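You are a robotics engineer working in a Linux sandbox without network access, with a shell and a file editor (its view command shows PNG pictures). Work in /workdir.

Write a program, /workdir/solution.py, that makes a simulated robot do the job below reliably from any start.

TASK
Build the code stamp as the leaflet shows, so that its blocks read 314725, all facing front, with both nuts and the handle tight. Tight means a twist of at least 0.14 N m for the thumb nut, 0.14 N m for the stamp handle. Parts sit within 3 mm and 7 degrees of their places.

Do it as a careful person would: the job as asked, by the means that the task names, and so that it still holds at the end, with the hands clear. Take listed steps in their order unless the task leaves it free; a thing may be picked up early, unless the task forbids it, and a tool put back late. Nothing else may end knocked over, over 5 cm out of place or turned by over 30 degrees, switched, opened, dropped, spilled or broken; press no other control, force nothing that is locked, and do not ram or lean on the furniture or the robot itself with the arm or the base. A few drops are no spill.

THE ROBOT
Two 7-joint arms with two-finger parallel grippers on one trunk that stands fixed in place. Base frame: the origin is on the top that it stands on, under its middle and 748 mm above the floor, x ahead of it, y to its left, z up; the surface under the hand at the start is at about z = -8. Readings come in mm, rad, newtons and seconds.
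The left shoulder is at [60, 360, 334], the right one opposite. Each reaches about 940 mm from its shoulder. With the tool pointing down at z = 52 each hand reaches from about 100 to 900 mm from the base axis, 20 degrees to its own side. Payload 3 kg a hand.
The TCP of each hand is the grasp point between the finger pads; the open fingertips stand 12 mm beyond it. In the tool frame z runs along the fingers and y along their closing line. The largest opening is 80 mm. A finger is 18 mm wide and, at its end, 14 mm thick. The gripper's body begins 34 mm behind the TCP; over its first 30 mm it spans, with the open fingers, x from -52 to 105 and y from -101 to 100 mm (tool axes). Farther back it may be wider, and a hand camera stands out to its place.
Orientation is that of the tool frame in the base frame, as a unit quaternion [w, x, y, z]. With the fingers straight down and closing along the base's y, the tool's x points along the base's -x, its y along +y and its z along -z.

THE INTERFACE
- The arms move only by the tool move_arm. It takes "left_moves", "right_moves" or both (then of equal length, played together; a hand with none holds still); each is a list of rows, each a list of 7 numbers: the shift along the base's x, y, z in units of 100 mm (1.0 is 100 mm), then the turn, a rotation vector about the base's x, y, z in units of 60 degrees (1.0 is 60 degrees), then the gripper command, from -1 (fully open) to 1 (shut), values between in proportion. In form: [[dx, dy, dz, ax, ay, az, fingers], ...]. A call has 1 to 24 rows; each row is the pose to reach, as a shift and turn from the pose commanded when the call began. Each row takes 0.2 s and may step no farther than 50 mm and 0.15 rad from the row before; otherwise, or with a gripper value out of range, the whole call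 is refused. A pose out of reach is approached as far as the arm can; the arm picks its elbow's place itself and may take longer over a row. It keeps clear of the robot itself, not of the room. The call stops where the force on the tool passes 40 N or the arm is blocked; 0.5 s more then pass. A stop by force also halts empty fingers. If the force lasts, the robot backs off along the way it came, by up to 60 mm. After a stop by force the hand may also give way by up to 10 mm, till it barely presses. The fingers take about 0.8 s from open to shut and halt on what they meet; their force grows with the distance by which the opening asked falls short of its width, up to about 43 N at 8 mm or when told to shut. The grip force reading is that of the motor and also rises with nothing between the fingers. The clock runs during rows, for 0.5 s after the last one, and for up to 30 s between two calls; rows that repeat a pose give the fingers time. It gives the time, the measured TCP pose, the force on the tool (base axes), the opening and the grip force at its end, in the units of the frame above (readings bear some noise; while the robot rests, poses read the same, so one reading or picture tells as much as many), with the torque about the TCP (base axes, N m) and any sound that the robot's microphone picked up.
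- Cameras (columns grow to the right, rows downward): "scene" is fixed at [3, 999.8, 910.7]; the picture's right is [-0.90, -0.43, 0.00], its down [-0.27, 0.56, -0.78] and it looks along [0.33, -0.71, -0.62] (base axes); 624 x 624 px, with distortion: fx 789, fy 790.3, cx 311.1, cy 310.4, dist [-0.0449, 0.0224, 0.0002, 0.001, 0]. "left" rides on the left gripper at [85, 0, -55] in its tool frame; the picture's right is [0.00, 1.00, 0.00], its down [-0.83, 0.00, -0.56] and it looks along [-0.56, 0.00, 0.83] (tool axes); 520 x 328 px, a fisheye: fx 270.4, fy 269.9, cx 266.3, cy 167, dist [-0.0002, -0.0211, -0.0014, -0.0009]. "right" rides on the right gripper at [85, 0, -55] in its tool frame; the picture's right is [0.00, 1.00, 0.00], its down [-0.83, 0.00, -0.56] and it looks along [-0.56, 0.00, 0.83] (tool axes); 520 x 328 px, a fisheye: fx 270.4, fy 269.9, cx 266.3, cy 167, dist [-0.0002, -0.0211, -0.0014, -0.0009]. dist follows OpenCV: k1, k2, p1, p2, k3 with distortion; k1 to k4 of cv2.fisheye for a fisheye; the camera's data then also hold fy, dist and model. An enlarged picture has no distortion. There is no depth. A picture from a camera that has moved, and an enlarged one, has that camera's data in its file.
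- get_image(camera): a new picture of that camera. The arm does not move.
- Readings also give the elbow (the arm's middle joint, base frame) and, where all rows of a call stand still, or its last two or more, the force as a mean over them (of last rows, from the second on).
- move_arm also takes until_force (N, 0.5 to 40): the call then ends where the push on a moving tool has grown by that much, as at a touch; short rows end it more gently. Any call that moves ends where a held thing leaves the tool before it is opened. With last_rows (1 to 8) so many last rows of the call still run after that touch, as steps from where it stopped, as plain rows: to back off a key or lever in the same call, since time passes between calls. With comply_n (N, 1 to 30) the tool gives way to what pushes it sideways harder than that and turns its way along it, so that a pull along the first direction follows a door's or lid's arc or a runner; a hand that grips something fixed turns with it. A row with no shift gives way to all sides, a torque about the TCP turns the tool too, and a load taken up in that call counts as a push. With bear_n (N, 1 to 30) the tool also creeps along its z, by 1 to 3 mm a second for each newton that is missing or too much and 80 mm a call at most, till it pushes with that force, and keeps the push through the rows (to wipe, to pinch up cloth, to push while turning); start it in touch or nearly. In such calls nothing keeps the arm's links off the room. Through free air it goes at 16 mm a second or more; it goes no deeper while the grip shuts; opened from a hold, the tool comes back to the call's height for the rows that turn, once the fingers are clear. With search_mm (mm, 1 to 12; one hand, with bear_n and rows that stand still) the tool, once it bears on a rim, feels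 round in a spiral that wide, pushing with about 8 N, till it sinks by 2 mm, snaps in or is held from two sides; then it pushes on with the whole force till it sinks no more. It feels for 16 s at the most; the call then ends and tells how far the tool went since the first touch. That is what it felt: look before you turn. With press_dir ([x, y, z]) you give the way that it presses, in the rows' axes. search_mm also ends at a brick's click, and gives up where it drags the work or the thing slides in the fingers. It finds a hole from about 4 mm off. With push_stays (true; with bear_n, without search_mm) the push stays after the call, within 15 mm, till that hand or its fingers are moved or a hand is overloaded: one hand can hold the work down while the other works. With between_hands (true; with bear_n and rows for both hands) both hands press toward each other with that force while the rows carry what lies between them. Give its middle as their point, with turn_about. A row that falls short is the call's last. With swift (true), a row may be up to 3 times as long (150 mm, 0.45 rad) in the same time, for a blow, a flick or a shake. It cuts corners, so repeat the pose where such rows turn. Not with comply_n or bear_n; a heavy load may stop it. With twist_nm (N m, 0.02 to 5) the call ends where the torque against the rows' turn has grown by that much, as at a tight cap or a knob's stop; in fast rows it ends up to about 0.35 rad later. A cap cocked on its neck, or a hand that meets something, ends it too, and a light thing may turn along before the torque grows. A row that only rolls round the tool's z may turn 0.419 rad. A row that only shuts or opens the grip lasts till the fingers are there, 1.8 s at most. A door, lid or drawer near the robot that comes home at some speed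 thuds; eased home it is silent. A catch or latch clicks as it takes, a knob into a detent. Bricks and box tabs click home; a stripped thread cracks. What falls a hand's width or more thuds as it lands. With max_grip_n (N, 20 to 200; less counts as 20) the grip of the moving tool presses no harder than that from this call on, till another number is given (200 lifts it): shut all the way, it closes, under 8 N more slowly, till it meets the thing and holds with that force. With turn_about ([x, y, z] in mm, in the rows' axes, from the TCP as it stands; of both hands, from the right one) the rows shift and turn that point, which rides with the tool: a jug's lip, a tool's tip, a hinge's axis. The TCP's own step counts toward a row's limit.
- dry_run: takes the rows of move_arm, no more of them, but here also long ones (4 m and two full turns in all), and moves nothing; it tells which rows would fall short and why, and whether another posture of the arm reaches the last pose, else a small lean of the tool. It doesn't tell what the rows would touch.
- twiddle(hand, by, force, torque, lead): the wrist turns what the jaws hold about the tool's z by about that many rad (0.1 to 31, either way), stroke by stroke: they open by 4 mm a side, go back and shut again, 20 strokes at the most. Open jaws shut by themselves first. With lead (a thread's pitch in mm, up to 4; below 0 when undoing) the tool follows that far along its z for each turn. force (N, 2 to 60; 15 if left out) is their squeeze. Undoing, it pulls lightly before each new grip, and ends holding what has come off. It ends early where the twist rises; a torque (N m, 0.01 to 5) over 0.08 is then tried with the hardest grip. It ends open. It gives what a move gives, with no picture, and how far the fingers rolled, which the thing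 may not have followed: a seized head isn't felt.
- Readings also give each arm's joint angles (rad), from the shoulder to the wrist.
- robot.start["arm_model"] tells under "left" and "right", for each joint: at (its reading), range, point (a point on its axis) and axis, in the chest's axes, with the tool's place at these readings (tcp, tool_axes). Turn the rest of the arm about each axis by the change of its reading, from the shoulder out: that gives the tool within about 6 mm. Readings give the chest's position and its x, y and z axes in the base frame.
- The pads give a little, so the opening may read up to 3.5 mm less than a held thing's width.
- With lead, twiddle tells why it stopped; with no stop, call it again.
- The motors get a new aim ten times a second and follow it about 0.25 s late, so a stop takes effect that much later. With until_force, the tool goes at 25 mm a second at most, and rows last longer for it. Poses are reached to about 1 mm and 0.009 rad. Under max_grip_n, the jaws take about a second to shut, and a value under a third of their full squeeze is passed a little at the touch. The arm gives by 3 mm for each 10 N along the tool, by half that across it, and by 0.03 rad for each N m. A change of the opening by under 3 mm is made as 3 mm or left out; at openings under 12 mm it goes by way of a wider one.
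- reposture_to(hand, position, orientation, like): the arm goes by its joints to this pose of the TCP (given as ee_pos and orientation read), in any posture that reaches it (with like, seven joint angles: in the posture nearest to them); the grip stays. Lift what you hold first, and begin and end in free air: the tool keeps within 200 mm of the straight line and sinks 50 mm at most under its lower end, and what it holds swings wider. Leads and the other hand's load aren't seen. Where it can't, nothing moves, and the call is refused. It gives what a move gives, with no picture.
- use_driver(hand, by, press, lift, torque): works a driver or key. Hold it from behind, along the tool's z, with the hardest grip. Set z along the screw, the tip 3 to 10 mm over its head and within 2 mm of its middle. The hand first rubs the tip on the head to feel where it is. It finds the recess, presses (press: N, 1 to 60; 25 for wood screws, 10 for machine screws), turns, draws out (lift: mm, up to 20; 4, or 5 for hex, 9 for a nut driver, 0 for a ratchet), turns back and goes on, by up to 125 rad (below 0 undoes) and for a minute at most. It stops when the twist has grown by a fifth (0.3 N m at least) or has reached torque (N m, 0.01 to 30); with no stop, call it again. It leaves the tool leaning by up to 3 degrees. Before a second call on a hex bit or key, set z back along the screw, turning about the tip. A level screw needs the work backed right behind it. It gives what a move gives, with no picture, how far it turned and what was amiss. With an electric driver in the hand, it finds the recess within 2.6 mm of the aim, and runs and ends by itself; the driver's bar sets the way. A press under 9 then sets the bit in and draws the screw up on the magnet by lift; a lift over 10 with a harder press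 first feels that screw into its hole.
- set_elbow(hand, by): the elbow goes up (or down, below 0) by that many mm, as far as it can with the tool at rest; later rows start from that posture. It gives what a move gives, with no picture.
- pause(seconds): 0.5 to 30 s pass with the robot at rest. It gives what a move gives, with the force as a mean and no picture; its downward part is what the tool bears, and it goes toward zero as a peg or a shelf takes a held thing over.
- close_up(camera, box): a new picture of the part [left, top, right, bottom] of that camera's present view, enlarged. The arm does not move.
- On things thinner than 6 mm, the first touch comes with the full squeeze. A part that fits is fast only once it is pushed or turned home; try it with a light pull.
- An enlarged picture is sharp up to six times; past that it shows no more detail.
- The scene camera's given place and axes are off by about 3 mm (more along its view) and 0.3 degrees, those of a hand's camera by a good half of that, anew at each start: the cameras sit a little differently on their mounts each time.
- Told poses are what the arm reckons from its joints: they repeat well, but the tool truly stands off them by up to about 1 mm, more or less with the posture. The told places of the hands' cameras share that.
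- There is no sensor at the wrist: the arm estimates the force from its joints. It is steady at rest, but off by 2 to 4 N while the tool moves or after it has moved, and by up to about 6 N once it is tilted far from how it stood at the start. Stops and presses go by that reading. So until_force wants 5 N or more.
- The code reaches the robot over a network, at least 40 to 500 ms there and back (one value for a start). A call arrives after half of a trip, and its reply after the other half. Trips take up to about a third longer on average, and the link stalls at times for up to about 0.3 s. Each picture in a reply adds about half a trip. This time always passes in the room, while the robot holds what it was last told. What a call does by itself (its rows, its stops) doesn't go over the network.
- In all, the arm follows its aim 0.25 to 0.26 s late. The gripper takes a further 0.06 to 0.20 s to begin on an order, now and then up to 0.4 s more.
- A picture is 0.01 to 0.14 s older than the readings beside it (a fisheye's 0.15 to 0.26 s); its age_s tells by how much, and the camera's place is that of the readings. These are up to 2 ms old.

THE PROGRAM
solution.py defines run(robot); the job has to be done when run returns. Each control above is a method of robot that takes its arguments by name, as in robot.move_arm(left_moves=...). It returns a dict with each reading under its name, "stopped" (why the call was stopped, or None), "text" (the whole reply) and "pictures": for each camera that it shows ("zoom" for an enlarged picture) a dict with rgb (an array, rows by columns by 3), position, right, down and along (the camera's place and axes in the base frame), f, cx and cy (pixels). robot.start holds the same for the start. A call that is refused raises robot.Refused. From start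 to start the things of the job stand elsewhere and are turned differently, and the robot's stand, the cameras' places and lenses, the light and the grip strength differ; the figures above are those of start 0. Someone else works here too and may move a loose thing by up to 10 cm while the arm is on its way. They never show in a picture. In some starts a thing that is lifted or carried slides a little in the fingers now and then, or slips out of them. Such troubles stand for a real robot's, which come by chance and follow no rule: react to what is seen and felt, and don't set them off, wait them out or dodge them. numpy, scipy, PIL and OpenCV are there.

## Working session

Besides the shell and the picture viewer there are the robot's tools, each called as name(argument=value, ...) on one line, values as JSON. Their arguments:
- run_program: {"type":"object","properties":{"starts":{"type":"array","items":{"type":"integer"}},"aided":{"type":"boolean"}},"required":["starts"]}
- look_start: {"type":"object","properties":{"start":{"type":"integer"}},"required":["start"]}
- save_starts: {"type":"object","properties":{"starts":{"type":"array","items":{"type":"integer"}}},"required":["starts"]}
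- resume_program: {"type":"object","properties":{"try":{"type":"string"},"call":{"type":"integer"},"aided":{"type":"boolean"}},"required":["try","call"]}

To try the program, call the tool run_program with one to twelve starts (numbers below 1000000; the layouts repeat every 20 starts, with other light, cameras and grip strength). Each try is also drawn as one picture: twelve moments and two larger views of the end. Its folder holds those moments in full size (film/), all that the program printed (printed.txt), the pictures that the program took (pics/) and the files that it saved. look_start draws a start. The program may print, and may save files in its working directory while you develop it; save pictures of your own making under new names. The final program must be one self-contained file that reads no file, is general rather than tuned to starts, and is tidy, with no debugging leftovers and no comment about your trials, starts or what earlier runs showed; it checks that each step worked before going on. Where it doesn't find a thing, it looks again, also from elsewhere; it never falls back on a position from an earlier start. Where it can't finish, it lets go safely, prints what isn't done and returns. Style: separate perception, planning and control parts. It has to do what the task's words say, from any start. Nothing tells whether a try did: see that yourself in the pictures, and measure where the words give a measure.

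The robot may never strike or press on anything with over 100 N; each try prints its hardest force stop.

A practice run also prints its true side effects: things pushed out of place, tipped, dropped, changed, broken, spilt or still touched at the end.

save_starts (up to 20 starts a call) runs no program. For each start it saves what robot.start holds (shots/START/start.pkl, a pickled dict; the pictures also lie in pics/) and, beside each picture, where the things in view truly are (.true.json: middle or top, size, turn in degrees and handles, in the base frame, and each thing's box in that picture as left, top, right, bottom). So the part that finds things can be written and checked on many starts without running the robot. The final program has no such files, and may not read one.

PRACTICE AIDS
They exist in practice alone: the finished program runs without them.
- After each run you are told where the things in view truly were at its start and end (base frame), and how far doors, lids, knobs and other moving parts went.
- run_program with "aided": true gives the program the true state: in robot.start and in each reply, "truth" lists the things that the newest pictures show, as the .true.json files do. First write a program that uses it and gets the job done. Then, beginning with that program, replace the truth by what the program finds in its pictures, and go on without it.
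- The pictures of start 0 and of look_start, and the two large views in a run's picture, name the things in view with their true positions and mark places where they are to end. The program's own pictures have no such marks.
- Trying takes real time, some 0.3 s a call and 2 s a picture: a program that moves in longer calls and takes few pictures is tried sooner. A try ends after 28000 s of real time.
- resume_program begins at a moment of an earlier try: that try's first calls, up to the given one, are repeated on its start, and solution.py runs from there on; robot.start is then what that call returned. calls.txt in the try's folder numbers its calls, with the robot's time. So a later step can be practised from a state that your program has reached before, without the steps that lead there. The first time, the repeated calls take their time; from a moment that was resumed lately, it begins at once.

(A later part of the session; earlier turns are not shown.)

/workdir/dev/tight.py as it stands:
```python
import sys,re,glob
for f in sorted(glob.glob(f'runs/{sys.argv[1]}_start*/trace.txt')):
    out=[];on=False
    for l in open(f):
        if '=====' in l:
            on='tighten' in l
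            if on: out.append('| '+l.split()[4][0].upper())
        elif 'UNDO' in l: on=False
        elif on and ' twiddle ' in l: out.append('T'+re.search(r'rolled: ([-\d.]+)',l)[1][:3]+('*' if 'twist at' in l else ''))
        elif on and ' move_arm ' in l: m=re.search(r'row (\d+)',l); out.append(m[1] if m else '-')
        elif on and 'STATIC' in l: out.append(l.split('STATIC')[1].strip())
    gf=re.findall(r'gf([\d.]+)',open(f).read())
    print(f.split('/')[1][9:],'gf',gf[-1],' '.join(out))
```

View /workdir/runs/050_start168/film.png

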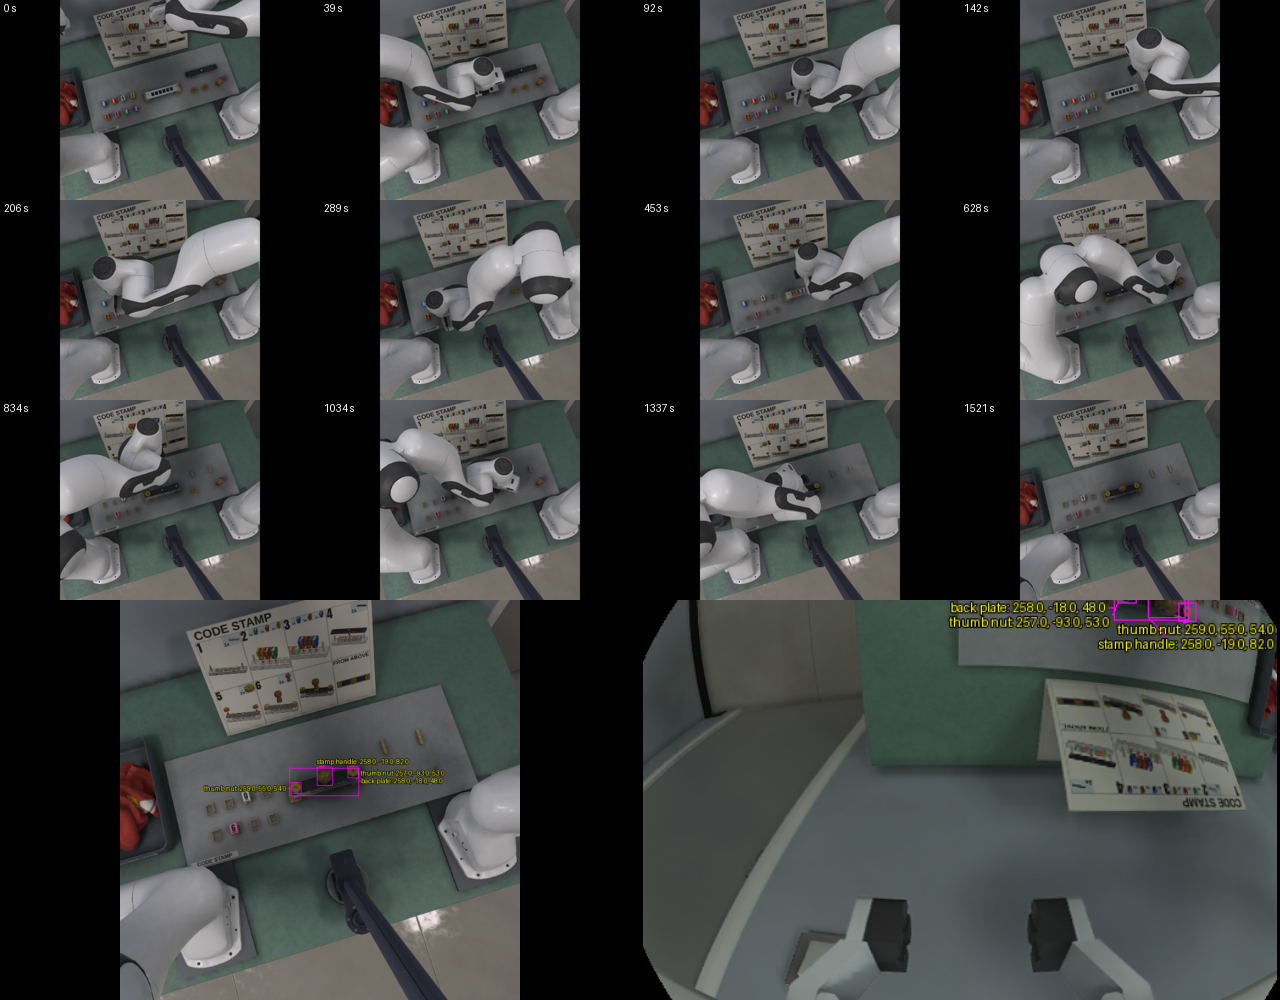

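```bash
cd /workdir && cat src/50_control.py src/40_planning.py
```

```text
# ----------------------------------------------------------------------------
# Control
# ----------------------------------------------------------------------------

class Setback(Exception):
    """A step didn't work out; it may be tried again."""


class Defeat(Exception):
    """The job can't be finished."""


class Link:
    """The robot and its newest readings."""

    def __init__(self, robot):
        self.robot, self.reading = robot, robot.start

    def call(self, control, **arguments):
        try:
            reply = getattr(self.robot, control)(**arguments)
        except self.robot.Refused as refusal:
            raise Setback(f"{control} was refused: {refusal}") from refusal
        if "left_ee_pos" in reply:
            self.reading = reply
        return reply


class Arm:
    """One arm with its gripper and camera. Keeps track of the pose last commanded."""

    def __init__(self, link, side):
        self.link, self.side = link, side
        self.sense = -1 if side == "left" else 1
        start = link.robot.start
        self.model = start["arm_model"][side]
        self.shoulder = np.array(start["chest position"]) + self.model["point"][0]
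        self.rest = Pose(tool_axes(0), [400, -390 * self.sense, 620])
        self.hub = Pose(tool_axes(90 * self.sense), HUB)
        self.offset = np.zeros(3)   # where this arm finds things, against where the other does
        self.lens = start["pictures"][side]
        self.mount = self.pose.inverse() @ camera_pose(self.lens)
        self.correction, self.white = Pose(), np.ones(3)
        self.aim, self.aim_checks = self.pose, 3
        self.opening = 80.0

    def read(self, name):
        return np.array(self.link.reading[f"{self.side}_{name}"], float)

    @property
    def pose(self):
        w, x, y, z = self.read("orientation")
        return Pose(Rotation.from_quat([x, y, z, w]).as_matrix(), self.read("ee_pos"))

    @property
    def gap(self):
        return float(self.read("finger_gap"))

    @property
    def force(self):
        return self.read("ft_force")

    @property
    def roll(self):
        """How far (degrees of yaw) the last joint is from the middle of its range."""
        return -self.sense * np.degrees(self.read("joint angles")[6] - np.mean(self.model["range"][6]))

    @property
    def twist(self):
        """How far (degrees) the upper arm is turned about itself."""
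        return abs(np.degrees(self.read("joint angles")[2]))

    def rows(self, poses):
        steps = [self.aim.step_to(pose) / np.repeat([100, np.pi / 3], 3) for pose in poses]
        return {f"{self.side}_moves": [[*map(float, step), 1 - self.opening / 40] for step in steps]}

    def lose_aim(self):
        self.aim, self.aim_checks = self.pose, 0

    def follow(self, poses, **options):
        """Goes through the poses, one row each; gives the reason for a stop, or None."""
        for first in range(0, len(poses), 20):
            batch = poses[first:first + 20]
            stopped = self.link.call("move_arm", **self.rows(batch), **options)["stopped"]
            distance, angle = batch[-1].gap_to(self.pose)
            if stopped or "bear_n" in options or distance > 8 or angle > 3:
                self.lose_aim()
                return stopped or (None if "bear_n" in options else "fell short")
            self.aim = batch[-1]
            if not options:
                self.aim_checks += 1
                self.aim = self.aim.nudged(self.aim.step_to(self.pose) / min(self.aim_checks, 6))
        return None

    def move(self, *waypoints, step=40.0):
        """Moves through free air."""
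        stopped = self.follow(paced([self.aim, *waypoints], step))
        if stopped:
            raise Setback(f"the {self.side} arm was stopped: {stopped}")

    def feel(self, target, force, step):
        """Creeps towards a pose until something is touched; gives how far short it stopped."""
        move = self.aim.step_to(target)
        count = 1 + int(np.linalg.norm(move[:3]) / step)
        self.follow([self.aim.nudged(move * (k + 1) / count) for k in range(count)], until_force=force)
        return self.pose.gap_to(target)[0]

    def reaches(self, waypoints):
        thinned = waypoints[::-1 - len(waypoints) // 24][::-1]
        return "fall short" not in self.link.call("dry_run", **self.rows(thinned))["text"]

    def raise_elbow(self):
        """Brings the elbow back over the line from shoulder to wrist, from which it drifts at work."""
        self.link.call("set_elbow", hand=self.side, by=200.0)
        self.lose_aim()

    def untwist(self):
        """Takes up the plain posture at the hub, from a pose in free air near it."""
        self.raise_elbow()
        x, y, z, w = Rotation.from_matrix(self.hub.R).as_quat().tolist()
        self.link.call("reposture_to", hand=self.side, position=HUB.tolist(), orientation=[w, x, y, z], like=HUB_JOINTS)
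        self.lose_aim()

    def set_opening(self, opening):
        self.opening = float(np.clip(opening, 0, 80))
        self.link.call("move_arm", **self.rows([self.aim]))

    def twiddle(self, turns, pitch, **options):
        """Screws what is between the fingers; gives the turns made and the reason for a stop."""
        reply = self.link.call("twiddle", hand=self.side, by=float(2 * np.pi * turns), lead=pitch, **options)
        self.lose_aim()
        self.opening = self.gap
        return reply["fingers rolled"] / (2 * np.pi), reply["stopped"]

    def turn_against(self, torque):
        """Turns the hand slowly clockwise, up to a torque."""
        self.follow([self.aim @ Pose(turn("z", degrees)) for degrees in range(3, 55, 3)], twist_nm=torque)

    def proof_torque(self, opening):
        """Shuts the hand, winds it up a little and opens it; gives the torque that was let off.

        The wrist's estimate drifts as the arm moves but is steady at rest, so this difference is true.
        """
        self.set_opening(0)
        self.follow([self.aim @ Pose(turn("z", 1.7))])
        wound = self.read("ft_torque")
        self.set_opening(opening)
        return (self.read("ft_torque") - wound) @ self.aim.R[:, 2]

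    def holds(self, grip):
        return self.opening == 0 and grip.width - 4 - grip.play < self.gap < grip.width + 3 + grip.play

    def look(self, points):
        """An enlarged picture of the given points, taken at rest."""
        self.link.call("pause", seconds=0.5)
        local = (self.pose @ self.mount).local(points)
        radial = np.linalg.norm(local[:, :2], axis=1, keepdims=True)
        pixels = self.lens["f"] * np.arctan2(radial, local[:, 2:]) * local[:, :2] / np.maximum(radial, 1e-6)
        pixels += [self.lens["cx"], self.lens["cy"]]
        size = np.array(self.lens["rgb"].shape[1::-1])
        low = np.clip(pixels.min(0), 0, size - 80)
        high = np.clip(pixels.max(0), low + 30, size)
        data = self.link.call("close_up", camera=self.side, box=[*map(int, low), *map(int, high)])
        data = data["pictures"]["zoom"]
        return Picture(data, camera_pose(data) @ self.correction, self.pose, self.gap, self.white)


# ----------------------------------------------------------------------------
# Planning
# ----------------------------------------------------------------------------

MOST_LEAN = 68.0
ALL_SLANTS = range(-175, 181, 5)

# With the TCP here, either upper arm stands upright and can turn about itself while the hand rests.
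HUB = np.array([360.0, 0.0, 200.0])
HUB_JOINTS = [0.87, 0.0, 0.0, 2.48, 0.0, 0.69, -0.69]


def tool_axes(yaw, lean=0.0):
    """Fingers down, camera looking along `yaw`; a positive lean lifts the camera's side."""
    return turn("z", yaw) @ turn("y", lean) @ DOWN


def split_axes(R):
    """A tool orientation as its yaw and its lean (a rotation vector in the yawed axes)."""
    lean = swing(-UP, R[:, 2]) if R[2, 2] > -1 + 1e-10 else np.eye(3)
    yawed = lean.T @ R @ DOWN
    return heading(yawed[:, 0]), yawed.T @ to_rotvec(lean)


def easy_yaw(arm, pose):
    """The yaw that puts the last joint in the middle of its range, at the place of a pose."""
    return heading(pose([0, 0, -WRIST]) - arm.shoulder) + 45 * arm.sense


def sweep(arm, start, end):
    """Waypoints from one pose to another: round the shoulder, and within the wrist's range."""
    ends = []
    for pose, roll in ((start, arm.roll if start.gap_to(arm.aim)[1] < 1 else 0), (end, 0)):
        reach = pose.p - arm.shoulder
        yaw, lean = split_axes(pose.R)
        easy = easy_yaw(arm, pose) + roll
        ends.append([np.hypot(*reach[:2]), heading(reach), pose.p[2], easy + wrap(yaw - easy), *lean])
    ends = np.array(ends)
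    count = 1 + int(max(start.gap_to(end)[0] / 70, start.gap_to(end)[1] / 30, np.ptp(ends[:, 3]) / 30))
    return [Pose(turn("z", yaw) @ from_rotvec(lean) @ DOWN,
                 arm.shoulder + turn("z", azimuth) @ [radius, 0, 0]).at_height(z)
            for radius, azimuth, z, yaw, *lean in np.linspace(*ends, count + 1)[1:]]


def paced(waypoints, step):
    """Rows along the waypoints, at most `step` mm apart, that start and end gently."""
    moves = [a.step_to(b) for a, b in pairwise(waypoints)]
    lengths = [max(np.linalg.norm(m[:3]) / step, np.linalg.norm(m[3:]) / 0.135, 1e-6) for m in moves]
    marks = np.r_[0, np.cumsum(lengths)]
    speeds = np.r_[0.3, 0.7, np.ones(max(0, int(np.ceil(marks[-1] - 2)))), 0.7, 0.3]
    rows = []
    for done in np.cumsum(speeds) / speeds.sum() * marks[-1]:
        k = min(np.searchsorted(marks, done, "right") - 1, len(moves) - 1)
        rows.append(waypoints[k].nudged(moves[k] * (done - marks[k]) / lengths[k]))
    return rows


def arm_points(arm, tool):
    """Points on the wrist and the lower forearm for a pose of the tool, with the elbow up."""
    flange = wrist = tool([0, 0, -WRIST])
    for _ in range(3):
        span = np.clip(np.linalg.norm(wrist - arm.shoulder), 100, UPPER_ARM + FOREARM - 1)
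        along = unit(wrist - arm.shoulder)
        foot = (span ** 2 + UPPER_ARM ** 2 - FOREARM ** 2) / (2 * span)
        elbow = arm.shoulder + foot * along + np.sqrt(UPPER_ARM ** 2 - foot ** 2) * unit(UP - along[2] * along)
        forearm = unit(elbow - wrist)
        axis = unit(np.cross(forearm, tool.R[:, 2]))
        wrist = flange + 88 * np.cross(tool.R[:, 2], axis)
    centres = [wrist + side * axis + up * forearm for side, up in
               ((-10, 0), (30, 0), (75, 0), (65, 60), (45, 120), (10, 180), (0, 240))]
    return (np.array([*centres, (wrist + flange) / 2])[:, None] + 60 * LOWER_BALL).reshape(-1, 3)


class Terrain:
    """A height map of the bench and the parts on it; and columns (place, radius) to keep out of."""

    HALF = 700

    def __init__(self, frame, things, columns):
        self.frame, self.columns, self.grown = frame, columns, {}
        hulls = [frame.local(pose(hull)) for pose, shape in things for hull in shape.hulls]
        self.heights = np.full((2 * self.HALF, 2 * self.HALF), TABLE_Z, np.float32)
        for hull in sorted(hulls, key=lambda hull: hull[:, 2].max()):
            outline = cv2.convexHull(np.int32(np.round(hull[:, :2]) + self.HALF))
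            cv2.fillConvexPoly(self.heights, outline, float(hull[:, 2].max()))

    def room(self, points, margin):
        """How far points are above all that lies within `margin` mm of them."""
        if margin not in self.grown:
            self.grown[margin] = cv2.dilate(self.heights, disc(margin))
        local = self.frame.local(points)
        cells = np.clip(np.round(local[:, :2]).astype(int) + self.HALF, 0, 2 * self.HALF - 1)
        return (local[:, 2] - self.grown[margin][cells[:, 1], cells[:, 0]]).min()

    def slack(self, arm, tool, opening, margin):
        """How far the robot could sink from a pose before it comes too close to something."""
        hand = tool(HAND_POINTS)
        if any(np.linalg.norm((hand - place)[:, :2], axis=1).min() < radius for place, radius in self.columns):
            return -np.inf
        return min(self.room(tool(finger_points(opening)), margin) - 1.0,
                   self.room(hand, margin + 3) - 3.0,
                   self.room(arm_points(arm, tool), 12) - 5.0)

    def admits(self, arm, tool, opening, margin):
        return self.room(tool(HAND_POINTS[::7]), margin + 3) > 3 and self.slack(arm, tool, opening, margin) > 0


def clear_of(frame, tool, load=()):
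    """The pose, raised if need be so that hand and load pass over anything loose on the board."""
    lowest = frame.local(tool(np.vstack([HAND_POINTS, finger_points(80), *load])))[:, 2].min()
    return tool.raised(max(0.0, CLEAR_Z - lowest))


def routes(arm, terrain, start, end, load=()):
    """Lists of waypoints up from one pose, over the bench and down to another.

    The first goes directly; the second turns the hand over the frame, where there is most room.
    """
    def over_frame(pose):
        swung = heading(terrain.frame.p - arm.shoulder) - heading(pose.p - arm.shoulder)
        return Pose(turn("z", swung) @ pose.R, terrain.frame.p).at_height(pose.p[2])

    def lift(pose):
        slacks = [terrain.slack(arm, pose, 80, 12), terrain.room(pose(finger_points(20)), 12)]
        return 8 - min(slacks + [terrain.room(pose(points), 15) for points in load])

    first, last = (clear_of(terrain.frame, pose, load) for pose in (start, end))
    steep = []
    for stops in ([first, last], [first, over_frame(first), over_frame(last), last]):
        path = [first, *(clear_of(terrain.frame, pose, load) for a, b in pairwise(stops) for pose in sweep(arm, a, b))]
        legs = [max(0.0, *(lift(a.nudged(a.step_to(b) * k / 3)) for k in (1, 2, 3))) for a, b in pairwise(path)]
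        if max(legs) < 150:
            steep.append([*map(Pose.raised, path, np.maximum([0, *legs], [*legs, 0])), end])
        if max(legs) < 50:
            yield steep.pop()
    yield from steep


def hardship(arm, tool):
    """How near a pose brings the wrist to the ends of the arm's reach or to the other arm's base."""
    flange = tool([0, 0, -WRIST])[:2]
    outward = flange - arm.shoulder[:2]
    reach = np.linalg.norm(outward)
    room = min(np.linalg.norm(flange - back * outward / reach - arm.shoulder[:2] * [1, -1]) for back in (0, 88))
    excess = np.maximum([reach - 750, 345 - reach, 250 - room], 0) / [35, 20, 35]
    return np.inf if excess.max() > 2.3 else excess @ excess


def strain(arm, tool):
    """How awkward a pose is for an arm; infinite where it can't be taken."""
    roll = abs(wrap(split_axes(tool.R)[0] - easy_yaw(arm, tool)))
    lean = angle_between(tool.R[:, 2], -UP)
    return np.inf if roll > 158 or lean > MOST_LEAN else (roll / 110) ** 2 + (lean / 50) ** 2 + hardship(arm, tool)


def viewpoints(arm, terrain, target, stances, skew):
    """Poses of the tool for a look at a target, the easiest first, all turned by `skew` degrees.

    A stance is the camera's distance, its slant from the vertical and the tool's lean.
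    """
    poses = []
    for (distance, slant, lean), aside in product(stances, (0, 50, 25, -25, 75, 100, -50, 130, -80, 155, 180)):
        yaw = heading(target - arm.shoulder) + arm.sense * aside + skew
        R = tool_axes(yaw, lean)
        eye = target + turn("z", yaw) @ turn("y", -slant) @ (UP * distance)
        pose = clear_of(terrain.frame, Pose(R, eye - R @ arm.mount.p))
        if hardship(arm, pose) < np.inf and terrain.admits(arm, pose, 80, 6):
            poses.append(pose)
    return sorted(poses, key=lambda pose: round(hardship(arm, pose)))


def peering(arm, tool, point):
    """The pose shifted level, so that the camera sees a point past the fingers and their load."""
    offset, sight = point - tool(arm.mount.p), tool.R @ [-0.32, 0, 1]
    return tool.shifted(offset - sight * offset[2] / sight[2])


def way_out(tool):
    """The steepest direction in which the fingers can leave a part without touching it."""
    return unit(UP - tool.R[2, 1] * tool.R[:, 1])


@dataclass(eq=False)
class Grip:
    """A way to hold a part: the tool's pose in the part's frame. Taken askew, it is wider by `play`."""

    tool: Pose
    width: float
    cost: float
    play: float = 0.0

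    @property
    def opening(self):
        return min(self.width + self.play + 12, 80)

    @property
    def slanted(self):
        return self.tool.tilt < 175


@dataclass
class Transfer:
    """A part is taken by a grip and put in a pose: its place in the stamp, or one on the board."""

    grip: Grip
    target: Pose
    final: bool
    cost: float


def square_grips(part, slants):
    """Grips with the pads flat on the part; a fallen part may also be taken a little above its middle."""
    lifts = (0, 3.5) if part.pose.tilt > 45 else (0,)
    for (angle, width), slant in product(part.kind.sides, slants):
        R = tool_axes(angle - 90, slant)
        slope = part.pose.R[2] @ R[:, 1]
        for (rank, (height, depth)), lift in product(enumerate(part.kind.holds), lifts):
            cost = rank + lift / 2 + (width < part.kind.sides[0][1]) + (slope / 0.1) ** 2
            yield Grip(Pose(R, UP * height + lift * part.pose.R[2] - depth * R[:, 2]), width, cost)


def rough_grips(part):
    """Grips that do to get a part out of a tight corner: askew, by its ends, or the plate by its stud."""
    if part.kind is PLATES:
        yield from (Grip(Pose(tool_axes(yaw), UP * (FINGER_TIP + 1.5)), 8, 3, 1) for yaw in ALL_ROUND)
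        return
    length = np.ptp(part.shape.corners[:, 2])
    faces = [(turn("z", angle)[:, 0], width, UP * part.kind.holds[0][0], 31) for angle, width in part.kind.sides]
    faces += [(end, length, part.shape.middle, min(31, np.degrees(12 / length))) for end in (UP, -UP)]
    for yaw, lean, roll in product(ALL_ROUND, range(-45, 46, 15), (0, -12, 12, -24, 24)):
        R = part.pose.R.T @ tool_axes(yaw + heading(part.pose.R[:, 2]), lean) @ turn("x", roll)
        normal, width, spot, most = max(faces, key=lambda face: face[0] @ R[:, 1])
        skew = angle_between(normal, R[:, 1])
        if skew < most:
            for rank, depth in enumerate((7, 11, 14)):
                yield Grip(Pose(R, spot - depth * R[:, 2]), width, 3 + 2 * rank + (skew / 10) ** 2, 1 + skew // 4)


def free_grips(arm, terrain, part, grips, margin):
    """Those of the grips that the hand has room for on a part as it lies, the best first."""
    rated = [replace(grip, cost=grip.cost + strain(arm, part.pose @ grip.tool))
             for grip in grips if grip.cost < 40 and part.pose.R[2] @ grip.tool.R[:, 2] < 0]
    for grip in sorted(rated, key=lambda grip: grip.cost):
        tool = part.pose @ grip.tool
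        if (grip.cost < 40 and terrain.admits(arm, tool, grip.opening, margin)
                and terrain.room(tool(finger_points(grip.width)), 1) > 0
                and part.shape.distance(grip.tool(PALM_POINTS)).min() > 3):
            yield grip


def final_transfers(arm, terrain, part, margin):
    """Ways to take a part straight to its place."""
    targets = [terrain.frame @ part.place @ Pose(turn("z", spin)) for spin in SPINS[part.kind]]
    grips = [grip for grip in square_grips(part, (0, 15, -15, 25, -25))
             if grip.width == part.kind.sides[0][1] and part.pose.tilt < 25]
    for grip in islice(free_grips(arm, terrain, part, grips, margin), 80):
        costs = [strain(arm, target @ grip.tool) + grip.slanted / 2 for target in targets]
        for k in np.argsort(costs)[:3]:
            if costs[k] < np.inf and all(terrain.admits(arm, targets[k] @ grip.tool, gap, 1)
                                         for gap in (grip.width, grip.opening)):
                yield Transfer(grip, targets[k], True, grip.cost + costs[k])


def stage(up):
    """By the direction in a part that points up: 0 if it stands, 1 if it is on its side, 2 if on its head."""
    return round(angle_between(up, UP) / 90)


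def on_floor(shape, R):
    """The pose in which a shape so turned touches the level z = 0 with its middle over the origin."""
    return Pose(R, UP * resting_height(shape, R) - R @ shape.middle)


def floor_gap(pose, grip):
    """How far a part has to be raised from a pose for the hand on it to clear the level z = 0."""
    tool = pose @ grip.tool
    return max(0, 1.5 - tool(finger_points(grip.opening))[:, 2].min(), 3.5 - tool(HAND_POINTS)[:, 2].min())


def landings(kind, grip, wanted):
    """Poses over the level z = 0 from which a held part settles at the stage wanted; with costs, the best first."""
    held, found = DOWN @ grip.tool.R.T, []
    for up, topple in kind.faces:
        tip = to_rotvec(swing(held @ up, UP))
        for ease in {0, topple / 2, topple}:
            if stage(up) == wanted and 0 <= np.degrees(np.linalg.norm(tip)) - ease < MOST_LEAN:
                pose = on_floor(kind.shape, from_rotvec(tip - unit(tip) * np.radians(ease)) @ held)
                drop, lean = floor_gap(pose, grip), 180 - (pose @ grip.tool).tilt
                if drop <= max(topple / 7, grip.play):
                    found.append((pose.raised(drop), ease / 20 + drop / 2 + (lean / 70) ** 2))
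    return sorted(found, key=lambda landing: landing[1])


@lru_cache(maxsize=1)
def clearings(terrain, kind):
    """Spots on the bare board with room for a part and the fingers round it, the handiest first."""
    half = max(45, kind.shape.radius + 15)
    patch = Box([-half, -45, 0], [half, 45, 0]).surface(5.0)
    spots = [np.array([x, y, BOARD_Z]) for x, y in product(range(-330, 331, 30), (-80, -40, 0, 40, 75, 95, 115))
             if abs(x) + half < BOARD.high[0]]
    spots.sort(key=lambda spot: np.linalg.norm((terrain.frame(spot) - HUB)[:2]) + 5 * max(0, spot[1] - 75))
    return [terrain.frame(spot) for spot in spots if terrain.room(terrain.frame(patch + spot), 1) > -1]


def placings(terrain, kind, pose):
    """A pose over the level z = 0, carried to each clearing and turned all round; with costs, the best first."""
    found = []
    for yaw in ALL_ROUND:
        turned = Pose(turn("z", yaw)) @ pose
        askew = 0 if kind.pitch else min(abs(wrap(turned.yaw + spin - terrain.frame.yaw)) for spin in SPINS[kind])
        if kind is not PLATES or askew < 12:
            found += [(turned.shifted(spot), rank / 10 + askew / 90) for rank, spot in enumerate(clearings(terrain, kind))]
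    return sorted(found, key=lambda placing: placing[1])


def set_downs(arm, terrain, grip, targets):
    """Ways to let a held part go in those of the targets (pose, cost) that the hand has room for."""
    for target, cost in targets:
        tool = target @ grip.tool
        if terrain.admits(arm, tool, grip.opening, 6) and strain(arm, tool) < np.inf:
            yield Transfer(grip, target, False, grip.cost + cost + strain(arm, tool))


def set_downs_at(arm, terrain, kind, grip, wanted):
    """Ways to let a held part go in a clearing, at the stage wanted."""
    for pose, cost in landings(kind, grip, wanted)[:2]:
        targets = ((target, cost + extra) for target, extra in placings(terrain, kind, pose))
        yield from islice(set_downs(arm, terrain, grip, targets), 24)


def raising_grips(part, grips):
    """Those of the grips by which a part can be put a stage nearer upright, the best first; and that stage."""
    wanted = max(0, stage(part.pose.R[2]) - 1)
    rated = [(grip.cost + found[0][1], grip) for grip in grips if (found := landings(part.kind, grip, wanted))]
    return [grip for _, grip in sorted(rated, key=lambda entry: entry[0])][:24], wanted


def raisings(arm, terrain, part, margin):
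    """Ways to move a part to a clearing and stand it there, or at least turn it from its head on its side."""
    grips, wanted = raising_grips(part, free_grips(arm, terrain, part, square_grips(part, ALL_SLANTS), margin))
    return islice((transfer for grip in grips for transfer in set_downs_at(arm, terrain, part.kind, grip, wanted)), 200)


def shifts(arm, terrain, part, margin):
    """Ways to move a part as it lies to a clearing where the hand has room to go on with it."""
    kind, R = part.kind, part.pose.R
    flat = replace(part, pose=on_floor(kind.shape, swing(R @ max((up for up, _ in kind.faces), key=R[2].dot), UP) @ R))
    onward, wanted = raising_grips(flat, [grip for grip in square_grips(flat, ALL_SLANTS)
                                          if grip.cost < 8 and floor_gap(flat.pose, grip) == 0])
    onward = list(islice((grip for grip in onward if any(set_downs_at(arm, terrain, kind, grip, wanted))), 8))
    targets = ((target, cost + next_step.cost) for target, cost in placings(terrain, kind, flat.pose)
               for next_step in islice((step for grip in onward for step in set_downs(arm, terrain, grip, [(target, 0)])), 1))
    targets = list(islice(targets, 48))
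    grips = free_grips(arm, terrain, part, [*square_grips(part, ALL_SLANTS), *rough_grips(part)], margin)
    for grip in islice(grips, 24):
        drop = floor_gap(flat.pose, grip)
        if drop < 4:
            yield from set_downs(arm, terrain, grip, [(target.raised(drop), cost + drop) for target, cost in targets])


# Ways to move a part with the room (mm) that they leave round the fingers, in order of preference.
TACTICS = [(final_transfers, 6), (final_transfers, 3), (raisings, 4), (shifts, 4),
           (final_transfers, 1), (raisings, 1), (shifts, 1)]
```

```bash
cd /workdir && python3 dev/tight.py 050 && grep -n "remeasure" runs/050_start168/trace.txt | sed -n 1,30p
```

```text
160 gf 25.0 | R T7.6* - - <0.02> <0.00> <0.09> <0.19> | L T3.2* 6 - <0.23> | R 16 - <0.18> | L 4 - <0.04> <-0.00> <0.03> <0.17> | H T3.8* 3 3 <0.19>
161 gf 42.0 | R T6.5* 3 5 <0.29> | L T3.5* 2 12 <0.28> | R 5 3 <0.35> | L 4 4 <0.25> | H T3.6* 2 3 <0.22>
162 gf 26.9 | R T6.5* - - <0.14> <0.13> <0.14> <0.12> <0.08> <0.06> <0.00> <0.06> <0.14> <0.27> | L T12. 5 13 <0.21> | R 4 - <-0.01> <-0.10> <0.15> <0.26> | L 7 - <0.16> <0.14> <0.15> <0.16> | H T3.7* 3 4 <0.24>
163 gf 40.4 | R T8.7* 2 3 <0.13> <0.16> <0.14> <0.13> <0.16> | L T2.6* 2 9 <0.25> | R 5 3 <0.45> | L 2 5 <0.21> | H T1.2* 3 3 <0.18>
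164 gf 41.7 | R T6.3* 2 3 <0.21> | L T6.5* 2 18 <0.24> | R 3 3 <0.47> | L 2 - <0.37> | H T3.6* 3 4 <0.21>
165 gf 39.1 | R T8.7* 2 3 <0.19> | L T12. 6 4 <0.15> <0.21> | R 3 3 <0.44> | L 2 3 <0.22> | H T3.9* 2 3 <0.25>
166 gf 38.1 | R T6.9* 6 4 <0.24> | L T12. 2 16 <0.46> | R 8 3 <0.55> | L 9 2 <0.41> | H T3.3* 2 3 <0.19>
167 gf 29.1 | R T7.2* 3 14 <0.27> | L T6.3* 2 15 <0.27> | R 3 - <0.37> | L 6 3 <0.30> | H T3.5* 3 3 <0.21>
168 gf 36.3 | R T6.9* 2 10 <0.16> <0.23> | L T5.6* 2 3 <0.24> | R 2 - <0.04> <0.21> | L 4 10 <0.20> | H T1.5* 3 3 <0.07> <0.57>
169 gf 22.3 | R T7.8* 3 8 <0.20> | L T3.0* - - <0.27> | R - - <0.02> <0.18> | L 8 - <0.06> <0.18> | H T1.5* 3 - <0.33>
170 gf 30.4 | R T12. 2 - <0.13> <0.10> <0.05> <0.10> <0.17> | L T4.5* 2 13 <0.31> | R 3 - <0.30> | L 4 3 <0.25> | H T1.5* 3 7 <0.23>
171 gf 24.1 | R T9.4* 5 - <0.11> <0.09> <0.08> <0.04> <0.01> <0.06> <0.15> <0.17> | L T3.3* 7 - <0.15> <0.23> | R 8 - <-0.02> <0.16> <0.27> | L 6 - <0.07> <0.05> <0.01> <0.01> <0.02> <0.15> <0.21> | H T3.6* 3 3 <0.41>
18:[102|169s]   remeasure#15 [-149.8   20.1   -2.6][-0.   0.7 -0. ] d[0.1 0.  0. ] q0.97 0.1s
22:[119|195s]   remeasure#18 [-50.2   0.1  -0.9][-0.   0.9 -0.2] d[ 0.   0.3 -0.8] q0.99 0.1s
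27:[139|222s]   remeasure#22 [-249.9   20.    -3. ][-0.   0.4  0.1] d[-0.1  0.4 -0.2] q0.94 0.1s
31:[156|249s]   remeasure#25 [-30.1   0.3  -0.6][-0.   1.1  0. ] d[-0.   0.1  0.3] q0.99 0.1s
37:[181|285s]   remeasure#29 [-200.2  -50.5   -3. ][-0.   0.3 -0. ] d[-0.2  0.3 -0.4] q0.92 0.1s
41:[198|313s]   remeasure#32 [-9.9 -0.1 -0.5][ 0.   1.1 -0.1] d[-0.1  0.1  0.3] q0.98 0.1s
46:[218|337s]   remeasure#36 [-150.   -50.4   -2.8][-0.   0.5  0. ] d[ 0.   0.3 -0.1] q0.94 0.1s
50:[235|364s]   remeasure#39 [ 9.5  0.4 -0.4][ 0.   1.  -0.2] d[0.2 0.4 0.2] q0.98 0.1s
55:[255|388s]   remeasure#43 [-299.9  -51.3   -3.9][-1.1  0.1 -0. ] d[-0.8 -0.2 -1.2] q0.94 0.1s
56:[259|392s]   remeasure#44 [-299.9  -51.3   -4. ][-1.1  0.1 -0. ] d[-0. -0. -0.] q0.94 0.1s
63:[294|444s]   remeasure#49 [-30.4  75.   -2.9][  0.    0.8 -14.8] d[ 0.4  0.4 -0.6] q0.92 0.1s
67:[311|470s]   remeasure#52 [30.3  0.2 -0.4][0.  0.9 0. ] d[-0.3 -0.6  0.8] q0.98 0.1s
72:[331|496s]   remeasure#56 [-300.    19.6   -3.2][-0.1  0.3 -0.1] d[-0.2 -0.3  0. ] q0.93 0.1s
76:[348|525s]   remeasure#59 [49.5  0.3 -0.3][ 0.   1.  -0.1] d[-0.1  0.1  0.4] q0.98 0.1s
77:[353|530s]   remeasure#60 [-50.4   0.1  -0.8][ 0.5  0.5 -0.6] d[0.1 0.4 0.1] q0.88 0.2s
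78:[353|530s]   remeasure#60 [-29.9   0.6  -0.1][ 0.8  1.  -0.4] d[ 0.6 -0.1  0.5] q0.90 0.2s
79:[353|530s]   remeasure#60 [-10.    0.2  -0.8][ 0.8  0.8 -0.3] d[ 0.2  0.  -0.3] q0.96 0.2s
80:[353|530s]   remeasure#60 [ 9.5  0.5 -0.8][ 1.3  0.4 -0.7] d[ 0.5  0.5 -0.4] q0.97 0.2s
81:[353|530s]   remeasure#60 [29.9  0.3  0.2][-1.8  1.3  0.3] d[0.3 0.1 0.6] q0.86 0.2s
82:[353|530s]   remeasure#60 [49.5  0.6 -0.8][0.9 0.8 0.3] d[ 0.6  0.5 -0.5] q0.77 0.1s
88:[380|569s]   remeasure#64 [229.6  49.5  -0.9][  0.    0.1 179.6] d[ 0.2 -0.   0.2] q0.88 0.1s
92:[397|598s]   remeasure#67 [-0.7  0.2 22.6][  0.1   0.3 180. ] d[-0.   0.8 -0.2] q0.83 0.2s
97:[417|621s]   remeasure#71 [220.2 -40.7 -10.9][ 0.3 -0.2 67.5] d[ 0.1 -0.1  0.3] q0.96 0.1s
104:[449|670s]   remeasure#74 [-73.8  -1.   36.9][ 0.3 -0.4 -0.1] d[0.1 0.5 0.4] q0.92 0.1s
112:[464|816s]   remeasure#79 [-73.4  -0.3  31.8][-0.4  0.5  0. ] d[ 0.1 -0.   0.3] q0.97 0.1s
118:[492|857s]   remeasure#83 [160.2 -41.  -11.4][  0.1  -0.2 156.9] d[-0.1 -0.1 -0.2] q0.96 0.1s
124:[520|895s]   remeasure#87 [153.   22.1 -11.5][  0.3   0.1 149.5] d[ 0.2 -0.  -0.4] q0.97 0.1s
136:[548|1069s]   remeasure#94 [73.4 -0.3 31.4][ 0.  -0.6 90. ] d[-0.1 -0.2 -0.3] q0.96 0.2s
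138:[554|1075s]   remeasure#95 [73.1  0.  31.5][0.3 0.4 0.1] d[0.  0.9 0.1] q0.96 0.2s
147:[584|1152s]   remeasure#97 [-74.    0.9  31.6][ 0.1 -0.4  0. ] d[ 0.9  0.  -0.2] q0.91 0.1s
```

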